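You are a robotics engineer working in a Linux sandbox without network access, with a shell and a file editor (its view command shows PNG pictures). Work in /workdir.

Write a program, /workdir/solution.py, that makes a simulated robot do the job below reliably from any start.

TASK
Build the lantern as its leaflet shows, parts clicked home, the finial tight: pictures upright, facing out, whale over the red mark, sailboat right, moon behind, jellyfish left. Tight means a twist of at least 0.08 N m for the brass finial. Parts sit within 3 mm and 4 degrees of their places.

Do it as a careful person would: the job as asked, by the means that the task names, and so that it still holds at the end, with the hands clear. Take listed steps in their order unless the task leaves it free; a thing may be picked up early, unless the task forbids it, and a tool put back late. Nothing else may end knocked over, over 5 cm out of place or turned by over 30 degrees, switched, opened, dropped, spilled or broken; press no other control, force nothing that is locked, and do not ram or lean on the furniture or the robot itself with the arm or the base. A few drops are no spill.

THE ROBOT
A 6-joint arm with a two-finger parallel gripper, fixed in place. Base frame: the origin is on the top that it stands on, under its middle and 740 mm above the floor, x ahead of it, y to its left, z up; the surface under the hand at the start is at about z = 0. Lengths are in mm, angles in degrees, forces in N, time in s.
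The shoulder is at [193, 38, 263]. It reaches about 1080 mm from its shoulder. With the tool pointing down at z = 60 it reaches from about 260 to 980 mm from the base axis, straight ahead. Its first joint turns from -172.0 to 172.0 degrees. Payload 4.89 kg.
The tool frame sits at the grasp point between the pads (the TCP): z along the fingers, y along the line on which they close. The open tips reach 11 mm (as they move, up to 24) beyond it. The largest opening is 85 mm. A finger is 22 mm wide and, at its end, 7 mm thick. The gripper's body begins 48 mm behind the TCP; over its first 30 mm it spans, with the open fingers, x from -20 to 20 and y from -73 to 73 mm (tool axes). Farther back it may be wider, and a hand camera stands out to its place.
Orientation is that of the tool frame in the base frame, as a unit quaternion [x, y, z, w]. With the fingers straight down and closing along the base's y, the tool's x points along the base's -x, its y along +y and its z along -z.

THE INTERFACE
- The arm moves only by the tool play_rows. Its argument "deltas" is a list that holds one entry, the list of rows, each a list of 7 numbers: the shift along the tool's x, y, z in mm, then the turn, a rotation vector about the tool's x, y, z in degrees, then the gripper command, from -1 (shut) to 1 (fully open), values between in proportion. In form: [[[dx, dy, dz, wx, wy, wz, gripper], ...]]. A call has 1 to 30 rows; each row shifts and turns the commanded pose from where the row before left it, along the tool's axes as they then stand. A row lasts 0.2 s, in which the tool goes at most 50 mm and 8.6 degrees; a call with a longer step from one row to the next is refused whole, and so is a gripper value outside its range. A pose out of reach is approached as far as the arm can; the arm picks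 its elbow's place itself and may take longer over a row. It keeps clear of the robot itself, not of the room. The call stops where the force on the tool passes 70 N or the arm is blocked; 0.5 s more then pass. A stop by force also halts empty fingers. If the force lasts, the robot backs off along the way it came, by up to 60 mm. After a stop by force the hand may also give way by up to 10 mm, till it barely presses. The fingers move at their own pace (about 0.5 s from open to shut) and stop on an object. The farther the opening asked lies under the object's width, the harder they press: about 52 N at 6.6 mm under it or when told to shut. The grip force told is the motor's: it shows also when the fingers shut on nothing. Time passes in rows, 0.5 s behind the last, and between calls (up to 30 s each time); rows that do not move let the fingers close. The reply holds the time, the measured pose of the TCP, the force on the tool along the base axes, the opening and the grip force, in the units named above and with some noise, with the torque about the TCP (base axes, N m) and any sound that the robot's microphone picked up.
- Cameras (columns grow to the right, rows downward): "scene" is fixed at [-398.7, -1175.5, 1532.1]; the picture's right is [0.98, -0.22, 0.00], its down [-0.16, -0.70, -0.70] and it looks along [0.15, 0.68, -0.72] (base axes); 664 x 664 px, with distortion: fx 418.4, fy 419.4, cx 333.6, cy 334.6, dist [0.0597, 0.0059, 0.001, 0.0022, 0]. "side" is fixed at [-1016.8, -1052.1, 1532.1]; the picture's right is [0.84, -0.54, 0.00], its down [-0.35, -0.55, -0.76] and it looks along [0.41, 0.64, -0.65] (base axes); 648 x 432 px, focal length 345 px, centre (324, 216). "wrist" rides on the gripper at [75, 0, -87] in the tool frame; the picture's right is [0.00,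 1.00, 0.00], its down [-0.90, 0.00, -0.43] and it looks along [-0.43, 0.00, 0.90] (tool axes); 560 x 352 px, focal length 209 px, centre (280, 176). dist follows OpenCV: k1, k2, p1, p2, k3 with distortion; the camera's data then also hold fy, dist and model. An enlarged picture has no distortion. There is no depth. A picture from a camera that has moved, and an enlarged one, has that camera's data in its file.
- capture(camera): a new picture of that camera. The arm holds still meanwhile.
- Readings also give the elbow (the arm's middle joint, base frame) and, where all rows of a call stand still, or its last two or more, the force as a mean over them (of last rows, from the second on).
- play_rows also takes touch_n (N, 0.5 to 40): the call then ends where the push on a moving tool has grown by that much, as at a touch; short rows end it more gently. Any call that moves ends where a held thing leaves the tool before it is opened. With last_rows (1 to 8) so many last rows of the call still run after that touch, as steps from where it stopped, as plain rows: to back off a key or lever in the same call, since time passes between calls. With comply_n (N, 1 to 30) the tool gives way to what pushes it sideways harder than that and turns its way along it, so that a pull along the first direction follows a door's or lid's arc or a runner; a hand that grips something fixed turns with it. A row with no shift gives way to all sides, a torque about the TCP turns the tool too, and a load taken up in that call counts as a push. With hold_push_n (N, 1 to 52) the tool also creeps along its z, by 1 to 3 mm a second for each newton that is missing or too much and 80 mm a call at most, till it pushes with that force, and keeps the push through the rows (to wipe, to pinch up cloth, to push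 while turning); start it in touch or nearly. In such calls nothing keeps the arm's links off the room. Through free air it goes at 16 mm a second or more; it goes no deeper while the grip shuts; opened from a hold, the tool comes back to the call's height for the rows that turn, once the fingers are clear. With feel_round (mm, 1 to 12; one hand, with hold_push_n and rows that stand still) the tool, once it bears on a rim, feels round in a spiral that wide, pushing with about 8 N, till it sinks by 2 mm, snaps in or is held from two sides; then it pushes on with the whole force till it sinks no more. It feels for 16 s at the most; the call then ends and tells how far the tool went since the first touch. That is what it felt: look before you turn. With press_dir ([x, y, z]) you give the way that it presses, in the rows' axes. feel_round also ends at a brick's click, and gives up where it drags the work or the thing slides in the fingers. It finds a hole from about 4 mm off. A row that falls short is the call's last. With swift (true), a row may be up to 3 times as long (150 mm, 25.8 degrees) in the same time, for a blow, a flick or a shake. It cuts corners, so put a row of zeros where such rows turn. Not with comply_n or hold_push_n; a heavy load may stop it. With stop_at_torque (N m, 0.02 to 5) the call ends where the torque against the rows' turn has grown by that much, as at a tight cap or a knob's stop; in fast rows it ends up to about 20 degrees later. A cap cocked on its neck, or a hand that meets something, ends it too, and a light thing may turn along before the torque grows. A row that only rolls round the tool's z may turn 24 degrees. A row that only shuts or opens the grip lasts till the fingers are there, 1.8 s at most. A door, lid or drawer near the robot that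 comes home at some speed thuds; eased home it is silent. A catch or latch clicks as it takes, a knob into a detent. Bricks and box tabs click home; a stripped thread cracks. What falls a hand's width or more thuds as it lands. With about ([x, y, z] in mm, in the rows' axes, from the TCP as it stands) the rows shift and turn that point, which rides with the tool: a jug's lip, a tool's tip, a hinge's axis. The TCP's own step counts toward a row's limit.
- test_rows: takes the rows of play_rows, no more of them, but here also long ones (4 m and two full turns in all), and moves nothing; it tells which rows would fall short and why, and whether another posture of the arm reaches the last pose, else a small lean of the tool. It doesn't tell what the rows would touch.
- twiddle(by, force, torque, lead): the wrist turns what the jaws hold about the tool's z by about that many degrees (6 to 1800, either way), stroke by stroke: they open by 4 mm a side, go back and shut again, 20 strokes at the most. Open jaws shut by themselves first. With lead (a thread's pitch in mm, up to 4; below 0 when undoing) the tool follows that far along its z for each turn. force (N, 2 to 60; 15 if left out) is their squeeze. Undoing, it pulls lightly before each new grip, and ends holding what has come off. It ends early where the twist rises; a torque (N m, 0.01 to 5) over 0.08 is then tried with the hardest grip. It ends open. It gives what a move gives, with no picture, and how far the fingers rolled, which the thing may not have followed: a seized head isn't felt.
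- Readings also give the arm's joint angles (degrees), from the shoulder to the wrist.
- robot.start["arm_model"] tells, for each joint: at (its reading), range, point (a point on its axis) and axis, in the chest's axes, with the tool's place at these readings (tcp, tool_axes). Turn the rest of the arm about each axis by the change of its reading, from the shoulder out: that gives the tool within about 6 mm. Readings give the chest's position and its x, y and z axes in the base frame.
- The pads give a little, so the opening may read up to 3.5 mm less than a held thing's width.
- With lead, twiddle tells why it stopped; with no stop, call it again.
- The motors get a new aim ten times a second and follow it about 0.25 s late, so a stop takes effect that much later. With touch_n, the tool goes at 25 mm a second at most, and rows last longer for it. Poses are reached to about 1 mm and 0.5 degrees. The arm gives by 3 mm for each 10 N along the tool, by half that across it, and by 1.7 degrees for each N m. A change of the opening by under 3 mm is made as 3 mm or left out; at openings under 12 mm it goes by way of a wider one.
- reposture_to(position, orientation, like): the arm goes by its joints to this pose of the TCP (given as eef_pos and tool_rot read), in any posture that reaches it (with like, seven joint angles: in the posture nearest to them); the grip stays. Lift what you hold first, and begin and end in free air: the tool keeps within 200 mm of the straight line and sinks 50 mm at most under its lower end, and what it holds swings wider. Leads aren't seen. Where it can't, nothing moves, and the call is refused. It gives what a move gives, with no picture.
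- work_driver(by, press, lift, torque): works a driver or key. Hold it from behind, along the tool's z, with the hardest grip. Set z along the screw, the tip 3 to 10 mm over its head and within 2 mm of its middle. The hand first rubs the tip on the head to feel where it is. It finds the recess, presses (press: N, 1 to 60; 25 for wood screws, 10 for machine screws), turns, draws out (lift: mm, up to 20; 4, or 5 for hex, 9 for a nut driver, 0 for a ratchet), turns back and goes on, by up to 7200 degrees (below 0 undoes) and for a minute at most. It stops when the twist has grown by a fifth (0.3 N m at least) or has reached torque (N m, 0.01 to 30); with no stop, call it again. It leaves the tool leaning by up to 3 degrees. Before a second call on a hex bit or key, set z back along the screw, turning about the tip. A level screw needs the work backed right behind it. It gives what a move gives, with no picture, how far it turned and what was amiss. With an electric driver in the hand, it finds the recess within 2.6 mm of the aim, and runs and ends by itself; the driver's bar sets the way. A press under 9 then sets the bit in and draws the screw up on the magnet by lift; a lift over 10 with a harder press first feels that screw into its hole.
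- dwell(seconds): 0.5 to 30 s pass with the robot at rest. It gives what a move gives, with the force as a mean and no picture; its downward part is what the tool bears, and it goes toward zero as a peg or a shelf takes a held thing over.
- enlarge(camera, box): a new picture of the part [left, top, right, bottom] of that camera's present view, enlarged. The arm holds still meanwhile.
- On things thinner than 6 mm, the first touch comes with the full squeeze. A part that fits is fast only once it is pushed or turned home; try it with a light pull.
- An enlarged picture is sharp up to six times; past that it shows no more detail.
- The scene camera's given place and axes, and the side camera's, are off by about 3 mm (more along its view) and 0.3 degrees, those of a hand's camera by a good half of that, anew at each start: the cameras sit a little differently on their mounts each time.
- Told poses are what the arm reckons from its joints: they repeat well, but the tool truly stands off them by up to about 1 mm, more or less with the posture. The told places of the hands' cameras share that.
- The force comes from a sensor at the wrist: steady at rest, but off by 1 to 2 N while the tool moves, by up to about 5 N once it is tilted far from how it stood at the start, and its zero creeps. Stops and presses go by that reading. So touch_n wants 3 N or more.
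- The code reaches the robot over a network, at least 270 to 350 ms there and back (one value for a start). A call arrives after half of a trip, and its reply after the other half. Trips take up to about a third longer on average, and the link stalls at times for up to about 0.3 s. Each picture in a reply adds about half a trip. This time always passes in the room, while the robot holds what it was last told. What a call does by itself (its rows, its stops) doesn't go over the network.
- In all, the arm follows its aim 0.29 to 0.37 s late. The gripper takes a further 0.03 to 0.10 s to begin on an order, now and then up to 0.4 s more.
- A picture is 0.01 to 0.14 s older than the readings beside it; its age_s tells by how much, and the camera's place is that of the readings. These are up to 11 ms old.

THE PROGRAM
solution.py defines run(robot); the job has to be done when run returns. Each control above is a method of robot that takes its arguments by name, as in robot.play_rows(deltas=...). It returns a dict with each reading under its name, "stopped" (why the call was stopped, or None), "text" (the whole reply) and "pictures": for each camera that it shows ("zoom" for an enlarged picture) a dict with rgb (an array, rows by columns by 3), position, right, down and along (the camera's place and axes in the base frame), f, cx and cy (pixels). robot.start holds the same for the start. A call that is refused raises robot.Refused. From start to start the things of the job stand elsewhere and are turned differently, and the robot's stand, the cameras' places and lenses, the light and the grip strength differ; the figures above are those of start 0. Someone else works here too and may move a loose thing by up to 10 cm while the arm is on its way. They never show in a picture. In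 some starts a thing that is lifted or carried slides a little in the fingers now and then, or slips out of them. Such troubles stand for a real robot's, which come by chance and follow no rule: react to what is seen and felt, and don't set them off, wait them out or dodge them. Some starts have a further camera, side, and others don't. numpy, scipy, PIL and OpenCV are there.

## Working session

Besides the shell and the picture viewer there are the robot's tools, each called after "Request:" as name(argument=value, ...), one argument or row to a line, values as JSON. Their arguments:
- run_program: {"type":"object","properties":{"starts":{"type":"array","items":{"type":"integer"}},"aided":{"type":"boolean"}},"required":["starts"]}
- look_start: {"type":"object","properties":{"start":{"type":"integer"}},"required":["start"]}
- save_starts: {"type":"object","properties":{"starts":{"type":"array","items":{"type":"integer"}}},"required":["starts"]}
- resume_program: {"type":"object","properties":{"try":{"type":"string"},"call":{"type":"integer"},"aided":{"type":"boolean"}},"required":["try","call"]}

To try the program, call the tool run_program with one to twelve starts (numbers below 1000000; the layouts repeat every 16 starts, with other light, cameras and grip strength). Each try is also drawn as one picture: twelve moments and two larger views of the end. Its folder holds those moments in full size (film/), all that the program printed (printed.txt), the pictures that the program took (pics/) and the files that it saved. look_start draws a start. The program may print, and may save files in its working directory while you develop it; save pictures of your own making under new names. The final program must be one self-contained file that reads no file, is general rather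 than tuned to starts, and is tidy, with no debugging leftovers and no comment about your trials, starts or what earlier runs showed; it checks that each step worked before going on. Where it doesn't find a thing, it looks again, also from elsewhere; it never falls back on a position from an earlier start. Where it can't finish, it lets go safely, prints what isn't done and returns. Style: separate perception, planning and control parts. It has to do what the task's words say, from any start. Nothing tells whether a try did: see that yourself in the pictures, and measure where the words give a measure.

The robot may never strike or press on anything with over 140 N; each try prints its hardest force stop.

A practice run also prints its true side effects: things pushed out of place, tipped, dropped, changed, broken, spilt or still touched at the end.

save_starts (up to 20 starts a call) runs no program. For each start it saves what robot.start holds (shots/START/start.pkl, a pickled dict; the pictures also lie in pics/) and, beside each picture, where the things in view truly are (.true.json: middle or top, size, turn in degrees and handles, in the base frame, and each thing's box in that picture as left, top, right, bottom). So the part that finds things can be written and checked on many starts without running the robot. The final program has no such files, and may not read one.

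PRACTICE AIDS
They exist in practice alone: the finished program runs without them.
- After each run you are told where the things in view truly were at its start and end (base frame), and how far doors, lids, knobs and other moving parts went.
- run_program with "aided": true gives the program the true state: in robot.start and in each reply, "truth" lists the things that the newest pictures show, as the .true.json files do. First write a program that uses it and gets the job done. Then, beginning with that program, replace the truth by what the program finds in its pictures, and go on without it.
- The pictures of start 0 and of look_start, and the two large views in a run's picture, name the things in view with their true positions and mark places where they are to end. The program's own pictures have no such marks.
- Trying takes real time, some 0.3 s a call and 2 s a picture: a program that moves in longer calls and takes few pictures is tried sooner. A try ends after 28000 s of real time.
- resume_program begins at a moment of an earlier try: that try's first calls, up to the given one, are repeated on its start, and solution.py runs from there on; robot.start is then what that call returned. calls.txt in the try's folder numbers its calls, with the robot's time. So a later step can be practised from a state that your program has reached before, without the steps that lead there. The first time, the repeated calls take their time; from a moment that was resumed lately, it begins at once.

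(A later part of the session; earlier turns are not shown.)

```bash
cd /workdir/dev; cat src/c_perception.py src/d_search.py src/e_pictures.py
```

```text
# ----------------------------------------------------------------------------
# Perception
# ----------------------------------------------------------------------------

def sample(image, uv):
    """Bilinear lookup at pixel places of shape (rows, columns, 2)."""
    uv = (uv - 0.5).astype(np.float32)
    return cv2.remap(image, uv[..., 0], uv[..., 1], cv2.INTER_LINEAR, borderMode=cv2.BORDER_REPLICATE)


class View:
    """A picture of the hand camera. mount corrects the camera's told place, in the tool frame."""

    def __init__(self, picture, tool, opening, mount):
        self.rgb = np.ascontiguousarray(picture["rgb"][..., :3])
        self.size = np.array(self.rgb.shape[1::-1])
        self.focal, self.centre = float(picture["f"]), np.array([picture["cx"], picture["cy"]], float)
        axes = np.array([picture["right"], picture["down"], picture["along"]], float).T
        self.told = pose(picture["position"], Rotation.from_matrix(axes).as_matrix())
        self.tool, self.fingers = tool, fingers(round(opening)) + WRIST[:1]
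        self.opening = opening  # DEV
        self.set_mount(mount)
        smooth = cv2.GaussianBlur(self.rgb.astype(np.float32), (0, 0), 0.7)
        self.dx = cv2.Sobel(smooth, cv2.CV_32F, 1, 0, scale=1 / 8)
        self.dy = cv2.Sobel(smooth, cv2.CV_32F, 0, 1, scale=1 / 8)
        grain = float(np.median(np.hypot(self.dx, self.dy)))
        self.faint = 0.4 + 1.8 * grain + 0.004 * cv2.GaussianBlur(smooth.mean(2), (0, 0), 3)

    def set_mount(self, mount):
        camera = self.tool @ mount @ inverse(self.tool) @ self.told
        self.eye, self.axes = camera[:3, 3], camera[:3, :3]

    def project(self, points):
        local = (np.asarray(points) - self.eye) @ self.axes
        return self.centre + self.focal * local[..., :2] / np.maximum(local[..., 2:], 1.0)

    def ray(self, uv):
        xy = (np.asarray(uv, float) - self.centre) / self.focal
        return unit(np.concatenate([xy, np.ones_like(xy[..., :1])], -1) @ self.axes.T)

    def at_height(self, uv, z):
        ray = self.ray(uv)
        return self.eye + ray * (z - self.eye[2]) / np.minimum(ray[..., 2:], -1e-3)

    def scale(self, point):
        """Pixels for each mm at that point."""
        return self.focal / max((point - self.eye) @ self.axes[:, 2], 20.0)

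    def inside(self, uv, border=2):
        return np.all((uv > border) & (uv < self.size - border), axis=-1)

    def cover(self, solids, T):
        """The pixels that the solids cover."""
        mask = np.zeros(self.rgb.shape[:2], np.uint8)
        for solid in solids:
            uv = np.clip(self.project(apply(T, solid.corners)), -2e4, 2e4)
            cv2.fillConvexPoly(mask, cv2.convexHull(uv.astype(np.int32)), 1)
        return cv2.dilate(mask, np.ones((5, 5), np.uint8)) > 0

    def visible(self, thing, others=()):
        """Indices of the thing's edge points that this picture can show."""
        shape = thing.shape
        index = np.flatnonzero(shape.facing(apply(inverse(thing.T), self.eye)))
        index = index[self.inside(self.project(apply(thing.T, shape.points[index])))]
        points = apply(thing.T, shape.points[index])
        hidden = thing.hides(points, self.eye)
        for other in others:
            hidden |= other.hides(points, self.eye)
        back = inverse(self.tool)
        for solid in self.fingers:
            hidden |= solid.hides(apply(back, points), apply(back, self.eye))
        return index[~hidden]


def match_edges(thing, view, reach, others):
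    """Looks across each visible model edge, up to reach mm, for an edge in the picture.

    Returns the points, how their offsets (in pixels) change as they shift, the offsets
    and a weight from 0 to 1 for each.
    """
    index = view.visible(thing, others)
    points = apply(thing.T, thing.shape.points[index])
    if not len(index):
        return points, points, np.zeros(0), np.zeros(0)
    uv = view.project(points)
    along = unit(view.project(points + 0.1 * thing.shape.tangents[index] @ thing.T[:3, :3].T) - uv)
    normal = along[:, ::-1] * [1, -1]
    span = max(2.0, reach * view.scale(thing.middle))
    steps = np.linspace(-span - 0.5, span + 0.5, 2 * int(min(2 * span, 40)) + 3)
    line = uv[:, None] + steps[:, None] * normal[:, None]
    dx, dy = (sum(sample(d, line + k * along[:, None]) for k in (-1.5, 0, 1.5)) / 3 for d in (view.dx, view.dy))
    across = np.sqrt(((dx * normal[:, :1, None] + dy * normal[:, 1:, None]) ** 2).mean(2))
    skew = np.sqrt(((dx * along[:, :1, None] + dy * along[:, 1:, None]) ** 2).mean(2))
    strength = across / sample(view.faint, line)
    before, here, after = across[:, :-2], across[:, 1:-1], across[:, 2:]
    peak = (here > before) & (here >= after) & (strength[:, 1:-1] > 1) & (skew[:, 1:-1] < 0.6 * here)
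    worth = peak * np.log1p(strength[:, 1:-1]) * np.exp(-0.5 * (steps[1:-1] / (0.7 * span)) ** 2)
    rows, best = np.arange(len(points)), worth.argmax(1)
    a, b, c = before[rows, best], here[rows, best], after[rows, best]
    offsets = steps[1 + best] + (steps[1] - steps[0]) * np.clip(0.5 * (a - c) / (a - 2 * b + c - 1e-6), -1, 1)
    weights = (worth[rows, best] > 0) * np.minimum(1.0, strength[rows, 1 + best] / 3)
    rates = np.stack([((view.project(points + 0.1 * e) - uv) * normal).sum(1) / 0.1 for e in (X, Y, Z)], 1)
    return points, rates, offsets, weights


def edge_equations(thing, view, reach, others, pivot):
    """Weighted rows that tie a shift (mm) and a turn (degrees) about the pivot to the edges."""
    points, rates, offsets, weights = match_edges(thing, view, reach, others)
    loose = max(0.8, 0.5 * reach * view.scale(thing.middle))
    weights = np.sqrt(weights) / (1 + (offsets / loose) ** 2) / (2 * loose)
    rows = np.c_[rates, np.radians(np.cross(points - pivot, rates))]
    return rows * weights[:, None], offsets * weights


def confirmed_edges(thing, views, others):
    """How many of the model's edge points the pictures confirm, and how many they could show."""
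    good = total = 0
    for view in views:
        _, _, offsets, weights = match_edges(thing, view, 0.5, others)
        good += np.sum((weights > 0) & (np.abs(offsets) < max(1.0, 0.45 * view.scale(thing.middle))))
        total += len(offsets)
    return good, total


def agreement(thing, views, others=()):
    good, total = confirmed_edges(thing, views, others)
    return good / (total + 10.0)


FREE = (10, 10, 10, 15, 15, 15)
LEVEL = (10, 10, 0.3, 0.01, 0.01, 10)


def fit(thing, views, leeway=FREE, reach=3.0, others=(), axes=None, pivot=None):
    """Refines a pose on the pictures' edges.

    leeway tells how far the thing is expected to be shifted along and turned about the axes.
    """
    basis = np.kron(np.eye(2), np.eye(3) if axes is None else axes)
    pivot = thing.middle if pivot is None else pivot
    prior, state, fitted = np.diag(1.0 / np.square(leeway)), np.zeros(6), thing
    while True:
        for _ in range(3):
            parts = [edge_equations(fitted, v, reach, others, pivot + basis[:3, :3] @ state[:3]) for v in views]
            rows, offsets = np.vstack([p[0] for p in parts]) @ basis, np.hstack([p[1] for p in parts])
            state += np.linalg.solve(rows.T @ rows + prior, rows.T @ offsets - prior @ state)
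            shift, spin = np.split(basis @ state, 2)
            fitted = Thing(thing.shape, shifted(turned(thing.T, turn(spin, np.linalg.norm(spin)), pivot), shift))
        if reach <= 0.6:
            return fitted
        reach /= 2


def calibrate(base, views, others):
    """Finds the camera's true mount and the base's pose from views with the hand turned differently."""
    leeway = np.array([10, 10, 0.2, 0.01, 0.01, 10, 3, 3, 3, 0.3, 0.3, 0.3])
    prior, state, start = np.diag(leeway ** -2.0), np.zeros(12), base
    mount = np.eye(4)
    for reach in (5, 5, 4, 3, 2, 2, 1, 1, 0.6, 0.6):
        rows, offsets = [], []
        for view in views:
            own, offset = edge_equations(base, view, reach, others, base.middle)
            about_eye = own[:, 3:] + np.radians(np.cross(base.middle - view.eye, own[:, :3]))
            rows.append(np.c_[own, -own[:, :3] @ view.tool[:3, :3], -about_eye @ view.tool[:3, :3]])
            offsets.append(offset)
        rows, offsets = np.vstack(rows), np.hstack(offsets)
        state += np.linalg.solve(rows.T @ rows + prior, rows.T @ offsets - prior @ state)
        base = Thing(BASE, shifted(turned(start.T, turn(Z, state[5]), start.middle), state[:3]))
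        mount = shifted(turned(np.eye(4), turn(state[9:], np.linalg.norm(state[9:])), CAMERA), state[6:9])
        for view in views:
            view.set_mount(mount)
    return mount, base



def colour_mask(rgb, shape):
    """The pixels in the shape's telling colour, or None if it has none."""
    r, g, b = np.moveaxis(cv2.GaussianBlur(rgb.astype(np.float32), (0, 0), 0.8), 2, 0)
    if shape is ROOF:
        return (g - r > 0.25 * g + 6) & (b - r > 0.15 * b + 4) & (g > 0.85 * b)
    if shape is FINIAL:
        return (r - b > 0.35 * r + 5) & (g > 0.6 * r) & (g < 1.05 * r) & (g - b > 0.27 * g)
    if shape is BASE:
        return (r - g > 0.25 * r + 10) & (b > 0.75 * g)
    return None


def distance_to(mask):
    return cv2.distanceTransform((~mask).astype(np.uint8), cv2.DIST_L2, 3)


class Clues:
    """What a view offers to a search: the edges that no known thing explains, and the colour sought."""

    DIRECTIONS = 12

    def __init__(self, view, shape, known):
        self.view, self.shape = view, shape
        self.blind = view.cover(view.fingers, view.tool)
        explained = np.zeros(self.blind.shape, np.uint8)
        for thing in known:
            if thing.shape in (PANEL, KEEP_OUT):
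                self.blind |= view.cover(thing.shape.solids, thing.T)
            index = view.visible(thing, [other for other in known if other is not thing])
            points, along = apply(thing.T, thing.shape.points[index]), thing.shape.tangents[index] @ thing.T[:3, :3].T
            strokes = np.stack([view.project(points + k * along) for k in (-2.5, 2.5)], 1)
            cv2.polylines(explained, list(strokes.astype(np.int32)), False, 1, 3)
        xx, yy = (view.dx ** 2).mean(2), (view.dy ** 2).mean(2)
        across = 0.5 * np.arctan2(2 * (view.dx * view.dy).mean(2), xx - yy)
        strength = np.minimum(20 * np.sqrt(xx + yy) / view.faint, 3e4)
        edges = cv2.Canny(*((strength * f(across)).astype(np.int16) for f in (np.cos, np.sin)), 22, 44, L2gradient=True)
        edges = (edges > 0) & ~self.blind & (explained == 0)
        step = np.pi / self.DIRECTIONS
        self.to_edge = np.array([distance_to(edges & (np.abs(wrap(across - k * step, np.pi)) < step))
                                 for k in range(self.DIRECTIONS)])
        colour = colour_mask(view.rgb, shape)
        self.marks = edges if colour is None else colour & ~self.blind
        self.to_colour = None if colour is None else distance_to(self.marks)

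    def mismatch(self, R, t, pick, cap):
        """For many poses at once, how badly the picked edge points fit: below zero where they do."""
        view, shape = self.view, self.shape
        turns = np.swapaxes(R, 1, 2)
        points = (shape.points[pick] - shape.middle) @ turns + t[:, None]
        uv = view.project(points)
        along = view.project(points + shape.tangents[pick] @ turns) - uv
        direction = np.round(np.arctan2(along[..., 0], -along[..., 1]) * self.DIRECTIONS / np.pi).astype(int)
        u, v = np.moveaxis(np.clip(uv, 0, view.size - 1).astype(int), 2, 0)
        pixels = cap * view.focal / np.maximum((t - view.eye) @ view.axes[:, 2], 20.0)[:, None]
        cost = np.minimum(self.to_edge[direction % self.DIRECTIONS, v, u] / pixels, 1.0)
        if self.to_colour is not None and shape is not BASE:
            cost = (cost + np.minimum(self.to_colour[v, u] / pixels, 1.0)) / 2
        facing = shape.facing(((view.eye - t)[:, None] @ R)[:, 0] + shape.middle, pick)
        return ((cost - 0.6) * (facing & view.inside(uv) & ~self.blind[v, u])).mean(1)


def random_turns(rng, count, spread):
    return Rotation.from_rotvec(rng.normal(0, 1, (count, 3)) * spread, degrees=True).as_matrix()


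def evolve(shape, clues, R, t, step, rng):
    """Improves many poses (turn and middle) by random steps that shrink, and returns the best distinct ones."""
    def cost(R, t, cap, count):
        pick = np.sort(rng.permutation(len(shape.points))[:count])
        return np.hstack([sum(c.mismatch(R[i:i + 4000], t[i:i + 4000], pick, cap) for c in clues)
                          for i in range(0, len(t), 4000)])

    costs = cost(R, t, 2 * step, 90)
    for keep, shrink in ((300, 1), (200, 0.8), (120, 0.6), (80, 0.5), (50, 0.35), (30, 0.25), (20, 0.18), (12, 0.12),
                         (6, 0)):
        order = np.argsort(costs)
        cells = np.round(np.c_[t / (2 * step), 2.5 * R[:, :, 2]])[order]
        best = order[np.sort(np.unique(cells, axis=0, return_index=True)[1])[:keep]]
        if not shrink:
            return [Thing(shape, pose(t[i] - R[i] @ shape.middle, R[i])) for i in best]
        tries = 40 if keep > 100 else 70
        size = rng.uniform(0, shrink * step, (len(best) * tries, 1))
        size[::tries] = 0
        R = random_turns(rng, len(size), np.degrees(size / max(shape.radius, 25))) @ np.repeat(R[best], tries, 0)
        t = np.repeat(t[best], tries, 0) + rng.normal(0, 1, (len(size), 3)) * size
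        costs = cost(R, t, step * (0.6 + shrink), 90 if keep > 100 else 200)


def poses_around(things, count, shift, spin, rng):
    """Random poses near the things' poses, also turned end for end."""
    which = rng.integers(len(things), size=count)
    flips = np.array([np.eye(3), np.eye(3), turn(Y, 180)])[rng.integers(3, size=count)]
    R = random_turns(rng, count, rng.uniform(0, spin, (count, 1))) @ np.array([p.T[:3, :3] for p in things])[which]
    return R @ flips, np.array([p.middle for p in things])[which] + rng.normal(0, 1, (count, 3)) * shift


def resting_poses(shape, spots, count, relief, rng):
    """Random poses in which the shape lies on the relief, level or askew, with an edge at one of the spots."""
    rests = np.array([turn(Y, tilt) for tilt in shape.rests])[rng.integers(len(shape.rests), size=count)]
    askew = rng.uniform(0, 35, (count, 1)) * (rng.random((count, 1)) < 0.6)
    R = random_turns(rng, count, askew) @ random_turns(rng, count, (0, 0, 360)) @ rests
    edge = shape.points[rng.integers(len(shape.points), size=count)] - shape.middle
    t = spots[rng.integers(len(spots), size=count)] - (R @ edge[..., None])[..., 0]
    skin = shape.skin[rng.permutation(len(shape.skin))[:60]] - shape.middle
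    t[:, 2] += relief.lack(skin @ np.swapaxes(R, 1, 2) + t[:, None], "exact")
    return R, t


def ranked(candidates, views, known, reach):
    """The candidates, each fitted to the pictures, with their agreement: the best first."""
    fitted = [fit(thing, views, FREE, reach, known) for thing in candidates]
    counts = [confirmed_edges(thing, views, known) for thing in fitted]
    order = np.argsort([0.5 * total - good for good, total in counts])
    return [(counts[i][0] / (counts[i][1] + 10.0), fitted[i]) for i in order]


def search_table(shape, views, known, jig, likely=(), near=None):
    """Looks for a loose part in the work area: anywhere, near a point, or about the likely poses."""
    rng = np.random.default_rng(len(views))
    clues = [Clues(view, shape, known) for view in views]
    spots = np.vstack([c.view.at_height(np.argwhere(c.marks)[:, ::-1] + 0.5, z) for c in clues for z in (10, 25, 50)])
    local = apply(inverse(jig.T), spots)[:, :2]
    spots = spots[np.all((local > WORK_AREA[0]) & (local < WORK_AREA[1]), axis=1)]
    if near is not None:
        spots = spots[np.linalg.norm(spots[:, :2] - near[:2], axis=1) < 170]
    if not len(spots):
        return []
    R, t = resting_poses(shape, spots, 50000, Relief(known, jig.middle), rng)
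    found = evolve(shape, clues, R, t, 6.0, rng)
    if len(likely):
        found += evolve(shape, clues, *poses_around(likely, 6000, (6, 6, 4), 20, rng), 5.0, rng)[:2]
    return ranked(found, views, known, 3.0)


def search_closely(guess, views, known):
    """Looks for a part all around the guessed pose, in close views."""
    rng = np.random.default_rng(len(views))
    spin = 120 if guess.shape.fold == ROUND else 15
    clues = [Clues(view, guess.shape, known) for view in views]
    found = evolve(guess.shape, clues, *poses_around([guess], 15000, 5, spin, rng), 2.5, rng)
    return ranked(found, views, known, 1.0)


def search_base(view):
    """Looks for the base in its jig, starting from each red spot. Returns its agreement and pose."""
    clues = Clues(view, BASE, ())
    count, _, stats, centres = cv2.connectedComponentsWithStats(clues.marks.astype(np.uint8))
    marks = view.at_height(centres[1:] + 0.5, PLATE_HEIGHT + BASE_HEIGHT)
    marks = [mark for mark, area in zip(marks, stats[1:, cv2.CC_STAT_AREA])
             if 20 < area / view.scale(mark) ** 2 < 900 and 250 < np.hypot(*mark[:2]) < 1000]
    poses = grid(np.arange(0, 360, 3), (-4, 0, 4), (-4, 0, 4))
    R = Rotation.from_rotvec(poses[:, :1] * Z, degrees=True).as_matrix()
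    found = [(0.0, None)]
    for mark in marks:
        t = mark + R @ (BASE.middle - RED_MARK) + poses[:, 1:] @ np.eye(2, 3)
        best = clues.mismatch(R, t, slice(None, None, 2), 8.0).argmin()
        base = fit(Thing(BASE, pose(t[best] - R[best] @ BASE.middle, R[best])), [view], LEVEL, 3.0)
        jig = fit(Thing(JIG, base.T), [view], LEVEL, 5.0, [base], pivot=base.middle)
        found.append((min(agreement(base, [view]), 1.5 * agreement(jig, [view], [base])), base))
    return max(found, key=lambda pair: pair[0])


def panel_face(panel, view, known):
    """The grey values of the panel's +x face on a raster, its top row first, and which of them can be seen."""
    cells = grid(np.linspace(PANEL_HEIGHT - 4, 4, 48), np.linspace(-33.5, 33.5, 40))
    points = apply(panel.T, np.c_[np.full(len(cells), 1.5), cells[:, 1], cells[:, 0]])
    uv = view.project(points)
    seen = view.inside(uv) & (unit(view.eye - points) @ panel.T[:3, 0] > 0.2)
    for solid in view.fingers:
        seen &= ~solid.hides(apply(inverse(view.tool), points), apply(inverse(view.tool), view.eye))
    for thing in known:
        seen &= ~thing.hides(points, view.eye)
    grey = sample(cv2.GaussianBlur(view.rgb.mean(2).astype(np.float32), (0, 0), 0.8), uv.reshape(48, 40, 2))
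    return grey, seen.reshape(48, 40)


def read_panel(panel, views, known):
    """Tells a panel's picture, or None, and its pose with the picture upright on the +x face."""
    return dev_read_panel(panel, views, known)  # DEV
```

```bash
cd /workdir/dev; cat src/f_planning.py src/g_control.py
```

```text
# ----------------------------------------------------------------------------
# Planning
# ----------------------------------------------------------------------------

COLUMN = np.array([60.0, 0.0, 263.0])   # the first joint's axis, at the shoulder's height
WRIST_OFFSET, TOOL_LENGTH = 134.0, 242.0
MAX_LEAN = 68.0         # of the tool, from straight down
STAND_OFF = 45.0        # from where the hand comes in to a grip, along its fingers


def pointing_down(yaw):
    """At yaw 0 the camera is on the -x side of the hand."""
    return turn(Z, yaw) @ np.diag([-1.0, 1.0, -1.0])


def lean_of(tool):
    return angle_between(tool[:3, 2], -Z)


def wrist_of(position, along):
    """The wrist's centre, the elbow's axis and the direction of the last link but one."""
    centre = position - TOOL_LENGTH * along
    dx, dy = centre[:2] - COLUMN[:2]
    bearing = np.arctan2(dy, dx) - np.arcsin(min(1.0, WRIST_OFFSET / np.hypot(dx, dy)))
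    axis = np.array([-np.sin(bearing), np.cos(bearing), 0.0])
    return centre, axis, unit(np.cross(along, axis))


def roll_of(tool):
    """The angle of the arm's last joint."""
    link = wrist_of(tool[:3, 3], tool[:3, 2])[2]
    return float(np.degrees(np.arctan2(link @ tool[:3, 1], -link @ tool[:3, 0])))


def arm_allows(tool, relief):
    """Whether the joints can take this pose with the wrist's links clear of the things."""
    centre, axis, link = wrist_of(tool[:3, 3], tool[:3, 2])
    joints = np.array([centre - 100 * link - k * axis for k in (-50, 0, 65, 130, 180)])
    belly = (joints[:, None] + grid((-40, 0, 40), (-40, 0, 40), (-60,))).reshape(-1, 3)
    return (abs(roll_of(tool)) < 172 and abs(tool[:3, 2] @ axis) < 0.85 and lean_of(tool) < MAX_LEAN
            and 145 < np.linalg.norm(centre - 100 * link - WRIST_OFFSET * axis - COLUMN) < 810
            and relief.lack(belly, "wide") < 0)


def line(start, goal, step):
    """Poses along a straight way. The last joint turns evenly, and so never through its stop."""
    lean = rotvec(swing(start[:3, 2], goal[:3, 2]))
    first, last = roll_of(start), roll_of(goal)
    count = max(1, int(np.ceil(np.linalg.norm(goal[:3, 3] - start[:3, 3]) / step)))
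    while True:
        poses = [start]
        for share in np.arange(1, count + 1) / count:
            position = start[:3, 3] + share * (goal[:3, 3] - start[:3, 3])
            along = turn(lean, share * np.linalg.norm(lean)) @ start[:3, 2]
            x = -turn(along, first + share * (last - first)) @ wrist_of(position, along)[2]
            poses.append(pose(position, np.c_[x, np.cross(along, x), along]))
        largest = max(np.linalg.norm(rotvec(a[:3, :3].T @ b[:3, :3])) for a, b in zip(poses, poses[1:]))
        if largest < 8.3:
            return poses[1:]
        count = int(count * largest / 8.3) + 1


WRIST_SKIN = np.vstack([solid.skin(14.0) for solid in WRIST])


@functools.lru_cache(maxsize=None)
def finger_skin(opening):
    return np.vstack([solid.skin(3.0) for solid in fingers(opening)[:4]] + [s.skin(6.0) for s in fingers(opening)[4:]])


def headroom_lacking(tool, relief, opening, load=None):
    """How far the hand with its load has to rise to be well clear of everything."""
    points = [WRIST_SKIN, finger_skin(round(opening))]
    if load is not None:
        points.append(apply(load.T, load.shape.skin))
    return relief.lack(apply(tool, np.vstack(points)), "wide") + 12.0


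def route(start, goal, relief, openings, load=None):
    """Corners of a way: up as far as the things in between call for, across, and down."""
    def at_height(tool, z):
        return shifted(tool, (z - tool[2, 3]) * Z)

    level = max(headroom_lacking(tool, relief, opening, load) for opening in openings
                for tool in [at_height(start, 0)] + line(at_height(start, 0), at_height(goal, 0), 12.0))
    return [at_height(start, max(level, start[2, 3])), at_height(goal, max(level, goal[2, 3])), goal]


def viewpoint(target, distance, yaw, aside=0.0, ahead=12.0):
    """The tool pose from which the camera sees the target ahead of its nadir and to its side."""
    R = pointing_down(yaw)
    sight = unit([-np.tan(np.radians(ahead)), np.tan(np.radians(aside)), 1.0])
    return pose(target - R @ (CAMERA + distance * sight), R)


def easy_yaw(point, yaw, period):
    """Of the yaws that differ by the period, the one that suits the wrist and keeps the camera off the leaflet."""
    def effort(option):
        roll = roll_of(pose(point, pointing_down(option)))
        return abs(roll + 50) + 1000 * (abs(roll) > 160)
    return min(yaw + np.arange(0, 360, period), key=effort)


class Pinch:
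    """Two opposite faces of a part that the pads can take.

    centre lies between them, axis is their normal and face their half width and height.
    The tips may reach as far as depth beyond the centre.
    """

    def __init__(self, centre, axis, width, face, depth, final=True):
        self.centre, self.axis, self.width, self.depth, self.final = np.array(centre), axis, width, depth, final
        spread = grid(np.linspace(-face[0], face[0], 5), np.arange(-face[1], face[1] + 0.1))
        self.face = self.centre + spread[:, :1] * np.cross(Z, axis) + spread[:, 1:] * Z
        self.cell = 2 * face[0] / 5

    def grip(self, lean, depth):
        """The tool's pose in the part's frame. At a lean of 0 the fingers come from the part's top."""
        along = turn(self.axis, lean) @ -Z
        return pose(self.centre + (depth - tip_depth(self.width)) * along,
                    np.c_[np.cross(self.axis, along), self.axis, along])

    def area(self, grip):
        """How much of a face the pad covers."""
        x, _, z = apply(inverse(grip), self.face).T
        tip = tip_depth(self.width)
        return self.cell * np.sum((np.abs(x) < 11) & (z < tip) & (z > tip - 36))


def directions(count):
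    return [turn(Z, 360 * k / count) @ X for k in range(count)]


PINCHES = {
    PUCK: [Pinch((0, 0, 10), axis, 42, (2, 9), -0.6) for axis in directions(ROUND)]
    + [Pinch((0, 0, 10), axis, 42, (2, 9), 9, False) for axis in directions(ROUND)],
    POST: [Pinch((0, 0, 82), axis, 14, (7, 14), 10) for axis in directions(4)]
    + [Pinch((0, 0, z), axis, 14, (7, 20), 10, False) for axis in directions(4) for z in (55, 30)],
    PANEL: [Pinch((0, 0, 75), axis, 3, (20, 13), 10) for axis in (X, -X)]
    + [Pinch((0, 0, z), axis, PANEL_WIDTH, (1.5, 26), 10, False) for axis in (Y, -Y) for z in (60, 30)],
    FRAME: [Pinch((x, y, 4.5), sign * unit((x, y, 0)), FRAME_BAR, (20, 4.5), 9)
            for x, y in sides(54 - FRAME_BAR / 2) for sign in (1, -1)],
    ROOF: [Pinch((0, 0, 44), axis, 26, (13, 7), 5.5) for axis in directions(4)],
    FINIAL: [Pinch((0, 0, 10), axis, 22, (2, 4.5), 7) for axis in directions(ROUND)],
}
LEAST_AREA = {PUCK: 20, POST: 70, PANEL: 3, FRAME: 110, ROOF: 180, FINIAL: 18}


def levelled(part):
    """The same part; if it is round, with its y axis made level."""
    if part.shape.fold != ROUND:
        return part
    z = part.T[:3, 2]
    y = unit(np.cross(Z, z)) if 4 < tilt_of(part.T) < 176 else unit(np.cross(z, X))
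    return Thing(part.shape, pose(part.T[:3, 3], np.c_[np.cross(y, z), y, z]))


class Transfer:
    """A way to take a part and put it somewhere: the grip, and the openings before and after."""

    def __init__(self, part, target, grip, width, opening, release):
        self.part, self.target, self.grip = part, target, grip
        self.width, self.opening, self.release = width, opening, release

    @property
    def pick(self):
        return self.part.T @ self.grip

    @property
    def place(self):
        return self.target @ self.grip


def stood_off(tool, distance=STAND_OFF):
    return tool @ pose((0, 0, -distance))


def widest_opening(tool, width, gaps, relief):
    """The widest opening with which the hand can come to this pose, or None."""
    for gap in gaps:
        opening = min(85, round(width + gap))
        if all(relief.lack(apply(stood_off(tool, back), finger_skin(opening))) < 0.2
               and relief.lack(apply(stood_off(tool, back), WRIST_SKIN), "wide") < -2 for back in (0, 15, 30, 45)):
            return opening
    return None


def plan_grip(part, target, pinch, lean, relief):
    """The deepest grip of this kind that is clear at both ends, or None."""
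    grip = pinch.grip(lean, pinch.depth)
    if not all(arm_allows(T @ grip, relief) for T in (part.T, target)):
        return None
    spare = 0.2 if part.shape is PANEL else 0.8
    tips = np.vstack([finger_skin(min(85, round(pinch.width + gap))) for gap in (0, 8)])
    tips = tips[tips[:, 2] > tip_depth(pinch.width) - 25]
    for _ in range(4):
        lack = max((relief.lack(apply(T @ grip, tips)) + spare) / -(T @ grip)[2, 2] for T in (part.T, target))
        if lack < 0.1:
            break
        grip = stood_off(grip, lack)
    own = apply(inverse(grip), part.shape.skin)
    if (lack > 0.1 or pinch.area(grip) < LEAST_AREA[part.shape]
            or any(solid.distance(own).min() < 1 for solid in fingers(round(pinch.width))[4:] + WRIST)):
        return None
    opening = widest_opening(part.T @ grip, pinch.width, (18, 13, 8), relief)
    release = opening and widest_opening(target @ grip, pinch.width, (13, 8), relief)
    return release and Transfer(part, target, grip, pinch.width, opening, release)


def plan_transfers(part, targets, relief, final):
    """Yields workable transfers to any of the targets, the easiest first.

    A final one puts the part into the lantern, and so takes it squarely from its top.
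    """
    part, options = levelled(part), []
    for pinch in PINCHES[part.shape]:
        if (final and not pinch.final) or abs((part.T[:3, :3] @ pinch.axis)[2]) > 0.62:
            continue
        for lean in [0] if final else range(-180, 180, 12):
            grip = pinch.grip(lean, pinch.depth)
            pick = part.T @ grip
            if lean_of(pick) > MAX_LEAN:
                continue
            effort = lean_of(pick) ** 2 / 40 + 150 * abs(pick[2, 1]) + 0.1 * abs(roll_of(pick) + 50)
            effort += 0.5 * abs(pinch.centre[2] - PINCHES[part.shape][0].centre[2])
            for rank, target in enumerate(targets):
                place = target @ grip
                if place[2, 2] < -np.cos(np.radians(MAX_LEAN)) and abs(place[2, 1]) < 0.1:
                    spin = np.degrees(np.arccos(np.clip(pick[:3, 1] @ place[:3, 1], -1, 1)))
                    way = np.linalg.norm(pick[:3, 3] - place[:3, 3])
                    options.append((effort + lean_of(place) ** 2 / 40 + 0.15 * spin + 0.03 * way, rank, pinch, lean))
    options.sort(key=lambda option: option[0])
    for _, rank, pinch, lean in options[:4000]:
        transfer = plan_grip(part, targets[rank], pinch, lean, relief)
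        if transfer:
            yield transfer


def free_spots(shape, relief, jig, near, count=3):
    """Level places with room for the part and the fingers, near a point and apart from each other."""
    size = 2 * int(max(0.85 * shape.radius + 6, 24)) + 1
    kernel = np.ones((size, size), np.uint8)
    high, low = cv2.dilate(relief.exact, kernel), cv2.erode(relief.exact, kernel)
    crowd = cv2.dilate(relief.exact, np.ones((size + 70, size + 70), np.uint8))
    spots = apply(jig.T, grid(np.arange(-140, 141, 10), np.arange(-390, 281, 10), [0]))
    x, y = np.round(spots[:, :2] - relief.origin).astype(int).T
    spots[:, 2] = high[x, y]
    effort = np.linalg.norm(spots - near, axis=1) + 2 * crowd[x, y]
    usable = (high[x, y] - low[x, y] < 0.5) & (high[x, y] < jig.T[2, 3] + 1)
    chosen = []
    for spot in spots[usable][np.argsort(effort[usable])]:
        if len(chosen) < count and all(np.linalg.norm(spot - other) > 70 for other in chosen):
            chosen.append(spot)
    return chosen


def resting_at(shape, spot, tilt):
    """Poses in which the shape rests at the spot with that tilt, turned all ways."""
    poses = []
    for yaw in range(0, 360, 30):
        R = turn(Z, yaw) @ turn(Y, tilt)
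        below = (shape.corners @ R.T)[:, 2].min()
        poses.append(pose(spot - (R @ shape.middle) * (1, 1, 0) - below * Z, R))
    return poses


# ----------------------------------------------------------------------------
# Control
# ----------------------------------------------------------------------------

class Hand:
    """Moves, grips and looks. Every move starts from the measured pose."""

    def __init__(self, robot):
        self.robot = robot
        self.order = 85.0           # the opening asked of the fingers
        self.load = None            # the held part, in the tool frame
        self.width = 0.0            # its width between the pads
        self.mount = np.eye(4)
        self.clicks = 0
        self.read(robot.start)
        self.lens = View(robot.start["pictures"]["wrist"], self.pose, self.opening, self.mount)

    def read(self, reply):
        self.reply = reply
        self.pose = pose(reply["eef_pos"], Rotation.from_quat(reply["tool_rot"]).as_matrix())
        self.force, self.opening = np.array(reply["ft_force"], float), reply["opening"]
        self.clicks += bool(re.search(r"heard:.*(snap|click)", reply["text"]))
        note_reply(self)  # DEV
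        if self.load is not None and ("left the tool" in (reply["stopped"] or "") or self.opening < 0.5 * self.width):
            place, self.load = self.load.moved(self.pose), None
            raise Dropped(place)

    def rows(self, poses):
        steps = [inverse(a) @ b for a, b in zip([self.pose] + poses, poses)]
        order = np.clip(self.order / 42.5 - 1, -1, 1)
        return [[float(v) for v in (*step[:3, 3], *rotvec(step[:3, :3]), order)] for step in steps]

    def play(self, poses, **options):
        """Runs through the poses. Returns whether the arm was stopped on its way."""
        rows = self.rows(poses)
        for first in range(0, len(rows), 30):
            self.read(self.robot.play_rows(deltas=[rows[first:first + 30]], **options))
            if self.reply["stopped"] or "out of reach" in self.reply["text"]:
                return True
        return False

    def way(self, corners, step):
        poses = []
        for start, goal in zip([self.pose] + corners, corners):
            if np.abs(start - goal).max() > 0.003:
                poses += poses[-1:] * 2 + line(start, goal, step)
        return poses

    def can_reach(self, corners):
        """Asks the robot whether the straight ways through these poses are in reach."""
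        poses = self.way(corners, 50.0)
        stride = len(poses) // 29 + 1
        try:
            rows = self.rows(poses[::-stride][::-1])
            return not rows or "would fall short" not in self.robot.test_rows(deltas=[rows])["text"]
        except self.robot.Refused:
            return False

    def move(self, *corners, step=None):
        """A move through free air."""
        step = step or (40.0 if self.load is None else 22.0)
        if self.play(self.way(list(corners), step)):
            raise Trouble("a move fell short: " + (self.reply["stopped"] or "out of reach"))

    def settle(self, goal):
        """Corrects the last fractions of a millimetre."""
        for _ in range(4):
            error = inverse(self.pose) @ goal
            if np.linalg.norm(error[:2, 3]) < 0.3 and np.linalg.norm(rotvec(error[:3, :3])) < 0.25:
                break
            self.move(goal)

    def feel_to(self, goal, force, step=2.5):
        """Goes toward the goal until it meets something. Returns how far it stayed short."""
        way = goal[:3, 3] - self.pose[:3, 3]
        self.play(line(self.pose, goal, step), touch_n=force)
        return float((goal[:3, 3] - self.pose[:3, 3]) @ unit(way))

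    def nudge(self, by):
        self.play([shifted(self.pose, by)])

    def press(self, way, limit, zero, steps=18):
        """Pushes along the way, giving way sideways, until a click or the limit. Returns whether it clicked."""
        clicks, inward = self.clicks, unit((COLUMN - self.pose[:3, 3]) * (1, 1, 0))
        for _ in range(steps):
            force = self.force - zero
            push = -force @ way
            if self.clicks > clicks or push > limit or self.reply["stopped"] and push > limit - 15:
                break
            depth = np.clip(0.3 * (limit + 2 - push), 1.0, 3.0)
            self.nudge(depth * way + 0.12 * (force + push * way) + 0.15 * depth * inward * (push > 5))
        self.relax(zero)
        return self.clicks > clicks

    def relax(self, zero):
        """Gives way until the tool hardly bears on anything."""
        for _ in range(5):
            force = self.pose[:3, :3].T @ (self.force - zero)
            if np.linalg.norm(force) < 4:
                break
            self.nudge(self.pose[:3, :3] @ (force * (0.13, 0.13, 0.27)))

    def grip(self, opening):
        self.order = opening
        self.play([self.pose])

    def let_go(self, opening):
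        self.load = None
        self.grip(opening)

    def look(self, points=None):
        """A picture of the hand camera, enlarged around the points if any are given."""
        if points is None:
            return View(self.robot.capture(camera="wrist")["pictures"]["wrist"], self.pose, self.opening, self.mount)
        full = self.lens.size
        uv = np.clip(self.lens.project(apply(self.lens.tool @ inverse(self.pose), points)), 0, full)
        size = full * np.clip(np.max(np.ptp(uv, axis=0) / full), 0.17, 1.0)
        corner = np.clip((uv.min(0) + uv.max(0) - size) / 2, 0, full - size)
        reply = self.robot.enlarge(camera="wrist", box=[int(round(v)) for v in (*corner, *(corner + size))])
        note_picture(reply)  # DEV
        return View(reply["pictures"]["zoom"], self.pose, self.opening, self.mount)
```

```bash
cd /workdir/dev; cat src/h_job.py
```

```text
class Step:
    """A part's place on its support, how deep it goes in from the first touch, and whether it clicks."""

    def __init__(self, name, shape, support, seat, entry, clicks=False):
        self.name, self.shape, self.support = name, shape, support
        self.seat, self.entry, self.clicks = seat, entry, clicks


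STEPS = [Step("LED puck", PUCK, "base", pose((0, 0, SOCKET_FLOOR)), 10, True)]
STEPS += [Step(f"post {k + 1}", POST, "base", pose((*at, SOCKET_FLOOR)), 10, True) for k, at in enumerate(four(PITCH))]
STEPS += [Step(picture + " panel", PANEL, "base", upright(turn(Z, yaw) @ (PITCH, 0, BASE_HEIGHT), yaw),
               SOCKET_FLOOR + POST_LENGTH - BASE_HEIGHT)
          for picture, yaw in (("whale", 180), ("sailboat", -90), ("moon", 0), ("jellyfish", 90))]
STEPS += [Step("top frame", FRAME, "base", pose((0, 0, SOCKET_FLOOR + POST_SHOULDER)), 7),
          Step("roof", ROOF, "top frame", pose((0, 0, FRAME_HEIGHT - ROOF_SPIGOT)), ROOF_SPIGOT, True),
          Step("finial", FINIAL, "roof", pose((0, 0, ROOF_BOSS)), ROOF_HEIGHT - ROOF_BOSS)]

FAIR, SURE = 0.42, 0.68     # shares of a model's edges that the pictures have to confirm
TIGHT = 0.12                # N m
OFFSETS = [(0, 0)] + [(r * x, r * y) for r in (1.1, 2.2) for x, y in sides(1) + four(0.8)]


def around(things, margin):
    """Points that frame the things in a picture."""
    corners = np.vstack([apply(thing.T, thing.shape.corners) for thing in things])
    return np.vstack([corners + margin * side * axis for axis in (X, Y) for side in (1, -1)])


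class Builder:
    """Keeps track of the parts and works through the leaflet's steps."""

    def __init__(self, robot):
        self.hand = Hand(robot)
        self.jig = None
        self.parts = {}         # where each part was last seen; a held or lost one is left out
        self.lost_at = {}       # where a part left the fingers
        self.fastened = set()
        self.done = []

    # Getting about

    def known(self, *but):
        return [self.jig, Thing(KEEP_OUT, self.jig.T)] + [p for name, p in self.parts.items() if name not in but]

    def relief(self, *but):
        return Relief(self.known(*but), self.jig.middle)

    def travel(self, goal, opening=None):
        hand = self.hand
        opening = hand.order if opening is None else opening
        up, across, down = route(hand.pose, goal, self.relief(), (hand.opening, opening), hand.load)
        if opening == hand.order:
            hand.move(up, across, down)
        else:
            hand.move(up)
            hand.order = opening
            hand.move(across, down)

    def view_of(self, points, distance, yaw, aside=0.0, ahead=12.0):
        """A picture of the points, from that distance or from as near as there is room."""
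        relief, target = self.relief(), (points.min(0) + points.max(0)) / 2
        goal = viewpoint(target, distance, yaw, aside, ahead)
        while headroom_lacking(goal, relief, 85) > 0:
            distance += 10
            goal = viewpoint(target, distance, yaw, aside, ahead)
        self.travel(goal, 85)
        return self.hand.look(points)

    def close_views(self, things, yaw, period, asides=(-27, 27)):
        points = around(things, 12)
        target, radius = (points.min(0) + points.max(0)) / 2, np.linalg.norm(np.ptp(points, axis=0)) / 2
        distance, yaw = max(170, 90 + 1.5 * radius), easy_yaw(target, yaw, period)
        asides = sorted(asides, key=lambda a: np.linalg.norm(viewpoint(target, distance, yaw, a) - self.hand.pose))
        return [self.view_of(points, distance, yaw, aside) for aside in asides]

    # Finding things

    def find_base(self):
        """Looks from where the hand is, from above anything roof-coloured, then all round the robot."""
        hand, height = self.hand, 360.0
        scene = View(hand.robot.start["pictures"]["scene"], hand.pose, hand.opening, np.eye(4))
        _, _, stats, centres = cv2.connectedComponentsWithStats(colour_mask(scene.rgb, ROOF).astype(np.uint8))
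        hints = scene.at_height(centres[1:][np.argsort(-stats[1:, cv2.CC_STAT_AREA])][:8], 30.0)
        bearings = [np.arctan2(y, x) for x, y, _ in hints if 300 < np.hypot(x, y) < 950][:2]
        here = np.arctan2(hand.pose[1, 3], hand.pose[0, 3])
        bearings += sorted(np.radians(np.arange(-90, 91, 22.5)), key=lambda b: abs(b - here))
        score, base = search_base(hand.lens)
        for bearing in bearings:
            if score > 0.55:
                break
            spot = np.array([600 * np.cos(bearing), 600 * np.sin(bearing), height])
            goal = pose(spot, pointing_down(np.degrees(bearing) + 60))
            for swing_by in (0, 15, 30):
                clear = turned(hand.pose, turn(Z, -np.sign(here) * swing_by), COLUMN)
                corners = [clear, shifted(clear, (height - clear[2, 3]) * Z), goal]
                if hand.can_reach(corners):
                    hand.move(*corners)
                    score, base = search_base(hand.look())
                    break
            note("find base", score, base)  # DEV
        if score <= 0.55:
            raise Trouble("the base is nowhere to be seen")
        return base

    def survey(self):
        """Measures the base and the camera's mount, then finds the other parts."""
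        self.parts["base"] = base = self.find_base()
        self.jig = Thing(JIG, base.T)
        yaw, points = yaw_of(base.T), around([base], 22)
        looks = [(330, 0, 20, 8), (230, -90, 0, 14), (330, -180, -20, 8), (230, -180, 0, 14), (230, 0, 0, 14)]
        views = [self.view_of(points, distance, yaw + spin, aside, ahead) for distance, spin, aside, ahead in looks]
        self.hand.mount, base = calibrate(base, views, ())
        keep("calibrate", views, base)  # DEV
        note("mount", apply(self.hand.mount, CAMERA) - CAMERA, rotvec(self.hand.mount[:3, :3]))  # DEV
        if agreement(base, views) < FAIR:
            raise Trouble("the base could not be measured")
        self.parts["base"] = base
        wide = self.overviews(0)
        self.jig = fit(Thing(JIG, base.T), views + wide, (2, 2, 0.01, 0.01, 0.01, 1), 2.0, [base], pivot=base.middle)
        keep("survey", wide, self.jig)  # DEV
        self.parts["top frame"] = Thing(FRAME, self.jig.T @ pose(FRAME_REST))
        for k, hole in enumerate(POST_HOLES):
            self.parts[f"post {k + 1}"] = Thing(POST, self.jig.T @ pose(hole))
        for k, slot in enumerate(PANEL_SLOTS):
            self.parts[f"panel {k + 1}"] = Thing(PANEL, self.jig.T @ pose(slot))
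        for name, shape in (("roof", ROOF), ("finial", FINIAL), ("LED puck", PUCK)):
            for score, part in search_table(shape, wide, self.known(), self.jig)[:1]:
                note("survey", name, score, part)  # DEV
                if score > 0.3:
                    self.parts[name] = part

    def overviews(self, round_, near=None):
        """Pictures of the whole work area, or of its part near a point; other ones in each round."""
        yaw = yaw_of(self.jig.T)
        if near is None:
            places = [(-40, 0), (-40, 170), (-20, -260)] if round_ % 2 == 0 else [(40, -330), (-110, -100), (50, 130)]
            places = apply(self.jig.T, np.c_[places, np.zeros(3)])
        else:
            places = near * (1, 1, 0) + np.array(directions(3)) @ turn(Z, 60 * (round_ + 1)) * 85
        views = []
        for place in places:
            goal = pose((*place[:2], 250 + 15 * round_), pointing_down(easy_yaw(place, yaw, 360)))
            goal = shifted(goal, max(0.0, headroom_lacking(goal, self.relief(), 85)) * Z)
            if self.hand.can_reach(route(self.hand.pose, goal, self.relief(), (85,))):
                self.travel(goal, 85)
                views.append(self.hand.look(None if near is None else near + grid((-130, 130), (-170, 170), [0])))
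        return views

    def seat_of(self, step):
        return Thing(step.shape, self.parts[step.support].T @ step.seat)

    def holders(self, step):
        """The jig's free places for this kind of part, with how deep they are."""
        places, depth = {POST: (POST_HOLES, 9), PANEL: (PANEL_SLOTS, 15), FRAME: ([FRAME_REST], 0)}.get(step.shape, ((), 0))
        things = [Thing(step.shape, self.jig.T @ pose(place)) for place in places]
        others = [part for name, part in self.parts.items() if name != step.name]
        return [t for t in things if all(np.linalg.norm(t.middle - o.middle) > 25 for o in others)], depth

    def examine(self, name, guess, support="base"):
        """Measures a part from close by. Returns it with the pictures, or None if it isn't there."""
        self.parts[name] = guess
        lantern = np.linalg.norm((guess.middle - self.parts["base"].middle)[:2]) < 60
        framed = [guess, self.parts[support]] if lantern else [guess]
        if guess.shape is PANEL:
            views = self.close_views(framed, yaw_of(guess.T) + 90, 180)
        else:
            views = self.close_views(framed, yaw_of(self.jig.T), 360)
        if lantern:
            others = self.known(support)
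            measured = fit(self.parts[support], views, (3, 3, 0.5, 0.3, 0.3, 2), 1.5, others)
            note("support", support, agreement(measured, views, others), measured)  # DEV
            if agreement(measured, views, others) > FAIR:
                self.parts[support] = measured
        known = self.known(name)
        score, part = ranked([guess], views, known, 2.0)[0]
        note("examine", name, score, part, "guess", guess)  # DEV
        if score < SURE or tilt_of(part.T) > 8 or (part.shape.fold == ROUND and not lantern):
            score, part = ranked([part] + [p for _, p in search_closely(guess, views, known)], views, known, 0.6)[0]
            note("  searched", score, part)  # DEV
        keep("examine " + name, views, part, known)  # DEV
        del self.parts[name]
        return (part, views) if score > FAIR else None

    def guesses(self, step):
        """Yields poses at which the part may be: where it was last, then what wider and wider searches find."""
        if step.name in self.parts:
            yield self.parts.pop(step.name)
        lost = self.lost_at.pop(step.name, None)
        for round_, near in enumerate(([lost.middle * (1, 1, 0)] * 2 if lost else []) + [None] * 2):
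            views = self.overviews(round_, near)
            likely = self.holders(step)[0] + [self.seat_of(step)]
            found = search_table(step.shape, views, self.known(), self.jig, likely, near) if views else []
            keep("search " + step.name, views, found[0][1] if found else None, self.known())  # DEV
            note("search", step.name, *[x for f in found[:3] for x in f])  # DEV
            tried = []
            for score, part in found:
                if score > 0.3 and len(tried) < 2 and all(part.error(other)[0] > 15 for other in tried):
                    tried.append(part)
                    yield part

    def locate(self, step):
        """The step's part, freshly measured, with the pictures of it."""
        if step.shape is PANEL and step.name not in self.parts and step.name not in self.lost_at:
            self.name_panels(step.name)
        for guess in self.guesses(step):
            found = self.examine(step.name, guess, step.support)
            if found:
                part, views = found
                if step.shape is PANEL:
                    picture, part = read_panel(part, views, self.known())
                    if picture and picture + " panel" != step.name:
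                        self.parts[picture + " panel"] = part
                        continue
                self.parts[step.name] = part
                return part, views
        raise Stuck(f"the {step.name} is nowhere to be seen")

    def name_panels(self, wanted):
        """Reads the pictures of the panels in the jig until the wanted one turns up."""
        for name in [name for name in self.parts if name.startswith("panel")]:
            found = self.examine(name, self.parts[name])
            if found:
                picture, part = read_panel(*found, self.known())
                self.parts[picture + " panel" if picture else name] = part
            if wanted in self.parts:
                return

    # Handling parts

    def choose(self, part, name, targets, final):
        """The easiest transfer that the arm can carry out, or None."""
        relief = self.relief(name)
        for transfer in itertools.islice(plan_transfers(part, targets, relief, final), 12):
            above = shifted(transfer.place, 110 * Z)
            if self.hand.can_reach([stood_off(transfer.pick), transfer.pick, above, transfer.place]):
                return transfer
        return None

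    def pick(self, name, transfer, views):
        hand, known = self.hand, self.known(name)
        self.travel(stood_off(transfer.pick), transfer.opening)
        view = hand.look(around([transfer.part], 8))
        part = fit(transfer.part, views + [view], (1, 1, 1, 1, 1, 1), 1.0, known)
        note("pick", name, agreement(part, [view], known), part, "tool", transfer.pick, transfer.opening)  # DEV
        keep("pick " + name, [view], part, known)  # DEV
        if agreement(part, [view], known) < 0.7 * FAIR:
            raise Trouble(f"the {name} is no longer where it was")
        goal = part.T @ transfer.grip
        hand.move(stood_off(goal, 30))
        hand.settle(stood_off(goal, 30))
        short = hand.feel_to(goal, 9, step=5.0)
        if short < 2.5:
            if not hand.reply["stopped"]:
                hand.settle(goal)
            hand.grip(0)
        if short >= 2.5 or not -3.5 < hand.opening - transfer.width < 2.5:
            hand.grip(transfer.opening)
            hand.move(stood_off(hand.pose))
            raise Trouble(f"the fingers did not get hold of the {name}")
        hand.width, hand.load = transfer.width, part.moved(inverse(hand.pose))
        planned = inverse(transfer.grip)
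        hand.load = Thing(part.shape, shifted(planned, (hand.load.middle - apply(planned, part.shape.middle)) * (1, 0, 1)))
        del self.parts[name]
        up = part.T[:3, 2] if tilt_of(part.T) < 20 else Z
        hand.move(shifted(hand.pose, 20 * up), step=10.0)

    def check_hold(self):
        """Looks at the held part, and takes note if it has slid in the fingers."""
        hand = self.hand
        held, axes = hand.load.moved(hand.pose), hand.pose[:3, :3]
        views, pads = [hand.look(around([held], 10))], apply(hand.pose, (0, 0, 16))
        best = fit(held, views, (0.3, 0.3, 0.2, 0.2, 0.2, 0.3), 0.6, axes=axes, pivot=pads)
        score = agreement(best, views) + 0.1
        note("hold", score - 0.1, best.moved(inverse(hand.pose)).T[:3, 3], "prior", hand.load.T[:3, 3])  # DEV
        for dx, dz, spin in [(0, 0, 0), (0, 4, 0), (3, 0, 0), (-3, 0, 0), (0, 0, 5), (0, 0, -5), (0, 2, 10), (0, 2, -10)]:
            start = shifted(turned(held.T, turn(axes[:, 1], spin), pads), axes @ (dx, 0, dz))
            slid = fit(Thing(held.shape, start), views, (3, 0.3, 3, 0.2, 5, 0.3), 2.4, axes=axes, pivot=pads)
            if agreement(slid, views) > score:
                best, score = slid, agreement(slid, views)
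                note("  slid", score, best.moved(inverse(hand.pose)).T[:3, 3], rotvec(held.T[:3, :3].T @ best.T[:3, :3]))  # DEV
        keep("hold", views, best)  # DEV
        hand.load = best.moved(inverse(hand.pose))

    def lower(self, target, entry, enough):
        """Lowers the held part until its foot is less than enough above the target's, trying about if it catches.

        Returns the force that the sensor reads with the part hanging free.
        """
        hand = self.hand
        up = target[:3, 2] if entry else Z

        def tool_at(height, offset=(0, 0)):
            return shifted(target, height * up + target[:3, :2] @ offset) @ inverse(hand.load.T)

        def height():
            return float((apply(hand.pose, hand.load.T[:3, 3]) - target[:3, 3]) @ up)

        self.travel(tool_at(entry + 14))
        for offset in OFFSETS if entry else OFFSETS[:1]:
            self.check_hold()
            hand.move(tool_at(entry + 4, offset))
            hand.settle(tool_at(entry + 4, offset))
            zero = hand.force
            for _ in range(4):
                hand.feel_to(shifted(hand.pose, -(height() + 3) * up), 5, step=2.5 if entry < 20 else 5.0)
                caught = height()
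                note("lower", offset, caught)  # DEV
                if caught < enough:
                    return zero
                hand.press(-up, 10, zero, steps=4)
                if height() > caught - 1.5:
                    break
            hand.move(shifted(hand.pose, (entry + 8 - height()) * up), step=8.0)
        raise Trouble("the part would not go in")

    def release(self, name, opening):
        hand = self.hand
        self.parts[name] = hand.load.moved(hand.pose)
        hand.let_go(opening)
        hand.move(stood_off(hand.pose), step=15.0)

    def put_in(self, step, transfer):
        hand, clicks = self.hand, self.hand.clicks
        zero = self.lower(transfer.target, step.entry, step.entry + 2 if step.shape is FINIAL else 3.5)
        if step.shape is FINIAL:
            self.screw_on()
        elif hand.clicks == clicks:
            hand.press(-transfer.target[:3, 2], 56 if step.clicks else 10, zero)
        if step.clicks and hand.clicks > clicks:
            self.fastened.add(step.name)
        if hand.load is not None:
            self.release(step.name, transfer.release)

    def stage(self, step, part, views):
        """Stands the part up in a free place, or failing that lays it down where it is easier to take."""
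        name, relief = step.name, self.relief(step.name)
        spots = free_spots(step.shape, relief, self.jig, part.middle)
        holders, depth = self.holders(step)
        standing = [h.T @ upright((0, 0, 0), yaw) for h in holders
                    for yaw in range(0, 360, 180 if step.shape is PANEL else 90)]
        if 0 in step.shape.rests:
            standing += [T for spot in spots for T in resting_at(step.shape, spot, 0)]
        choices = [(standing, depth)] + [([T for spot in spots for T in resting_at(step.shape, spot, tilt)], 0)
                                         for tilt in step.shape.rests if abs(tilt) == 90]
        for targets, entry in choices:
            transfer = self.choose(part, name, targets, False)
            if transfer:
                note("stage", name, Thing(step.shape, transfer.target), "tool", transfer.place)  # DEV
                self.pick(name, transfer, views)
                self.lower(transfer.target, entry, 5.0)
                self.release(name, transfer.release)
                return
        raise Stuck(f"there is no way to get hold of the {name}")

    def press_home(self, step, part):
        """Presses on a part's top with the shut fingers."""
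        hand = self.hand
        top = apply(part.T, (0, 0, part.shape.corners[:, 2].max()))
        goal = pose(top + tip_depth(0) * Z, pointing_down(easy_yaw(top, yaw_of(self.jig.T), 360)))
        self.travel(stood_off(goal, 12), 0)
        hand.settle(stood_off(goal, 12))
        zero = hand.force
        hand.feel_to(stood_off(goal, -4), 5)
        if hand.press(-Z, 62, zero):
            self.fastened.add(step.name)
        hand.move(stood_off(goal, 25))

    def screw_on(self):
        """Turns the finial, which the fingers hold on its stud, until it is tight."""
        hand = self.hand
        seat = self.seat_of(STEPS[-1])
        self.parts["finial"], hand.load = hand.load.moved(hand.pose), None
        for k in range(8):
            hand.read(hand.robot.twiddle(by=900, force=15, torque=TIGHT, lead=1.0))
            note("twiddle", hand.reply["text"], hand.reply["stopped"])  # DEV
            dev_truth(hand, "finial")  # DEV
            hand.order = hand.opening
            if hand.reply["fingers rolled"] < 880:
                self.fastened.add("finial")
                break
            goal = pose(apply(seat.T, (0, 0, tip_depth(22) + 4)), hand.pose[:3, :3])
            hand.move(goal)
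            hand.settle(goal)
        hand.move(stood_off(hand.pose), step=15.0)

    # The job

    def install(self, step):
        """Works on one part until a look shows it in its place, fastened."""
        pressed = 0
        for _ in range(12):
            try:
                part, views = self.locate(step)
                seat = self.seat_of(step)
                distance, angle = part.error(seat)
                note("STEP", step.name, "error", distance, angle)  # DEV
                if distance < 2.5 and angle < 3.5 and (step.name in self.fastened or not step.clicks or pressed > 1):
                    return
                if step.clicks and distance < step.entry - 3 and angle < 6 and pressed < 3:
                    pressed += 1
                    self.press_home(step, part)
                    continue
                transfer = self.choose(part, step.name, seat.twins(), True)
                if transfer:
                    self.pick(step.name, transfer, views)
                    self.put_in(step, transfer)
                else:
                    self.stage(step, part, views)
            except Dropped as drop:
                note("DROPPED", step.name, drop.args[0])  # DEV
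                self.parts.pop(step.name, None)
                self.lost_at[step.name] = drop.args[0]
            except Trouble as trouble:
                note("TROUBLE", step.name, trouble)  # DEV
                self.recover(step)
        raise Stuck(f"the {step.name} could not be put in its place")

    def recover(self, step):
        """Sets a held part down in a safe place."""
        hand = self.hand
        if hand.load is None:
            return
        raise Stuck("todo")

    def build(self):
        self.survey()
        for step in STEPS:
            self.install(step)
            self.done.append(step.name)


def run(robot):
    builder = Builder(robot)
    try:
        builder.build()
    except (Trouble, Stuck, robot.Refused) as trouble:
        print(f"Stopped: {trouble}.")
        print("Not done: " + ", ".join(step.name for step in STEPS if step.name not in builder.done))
```

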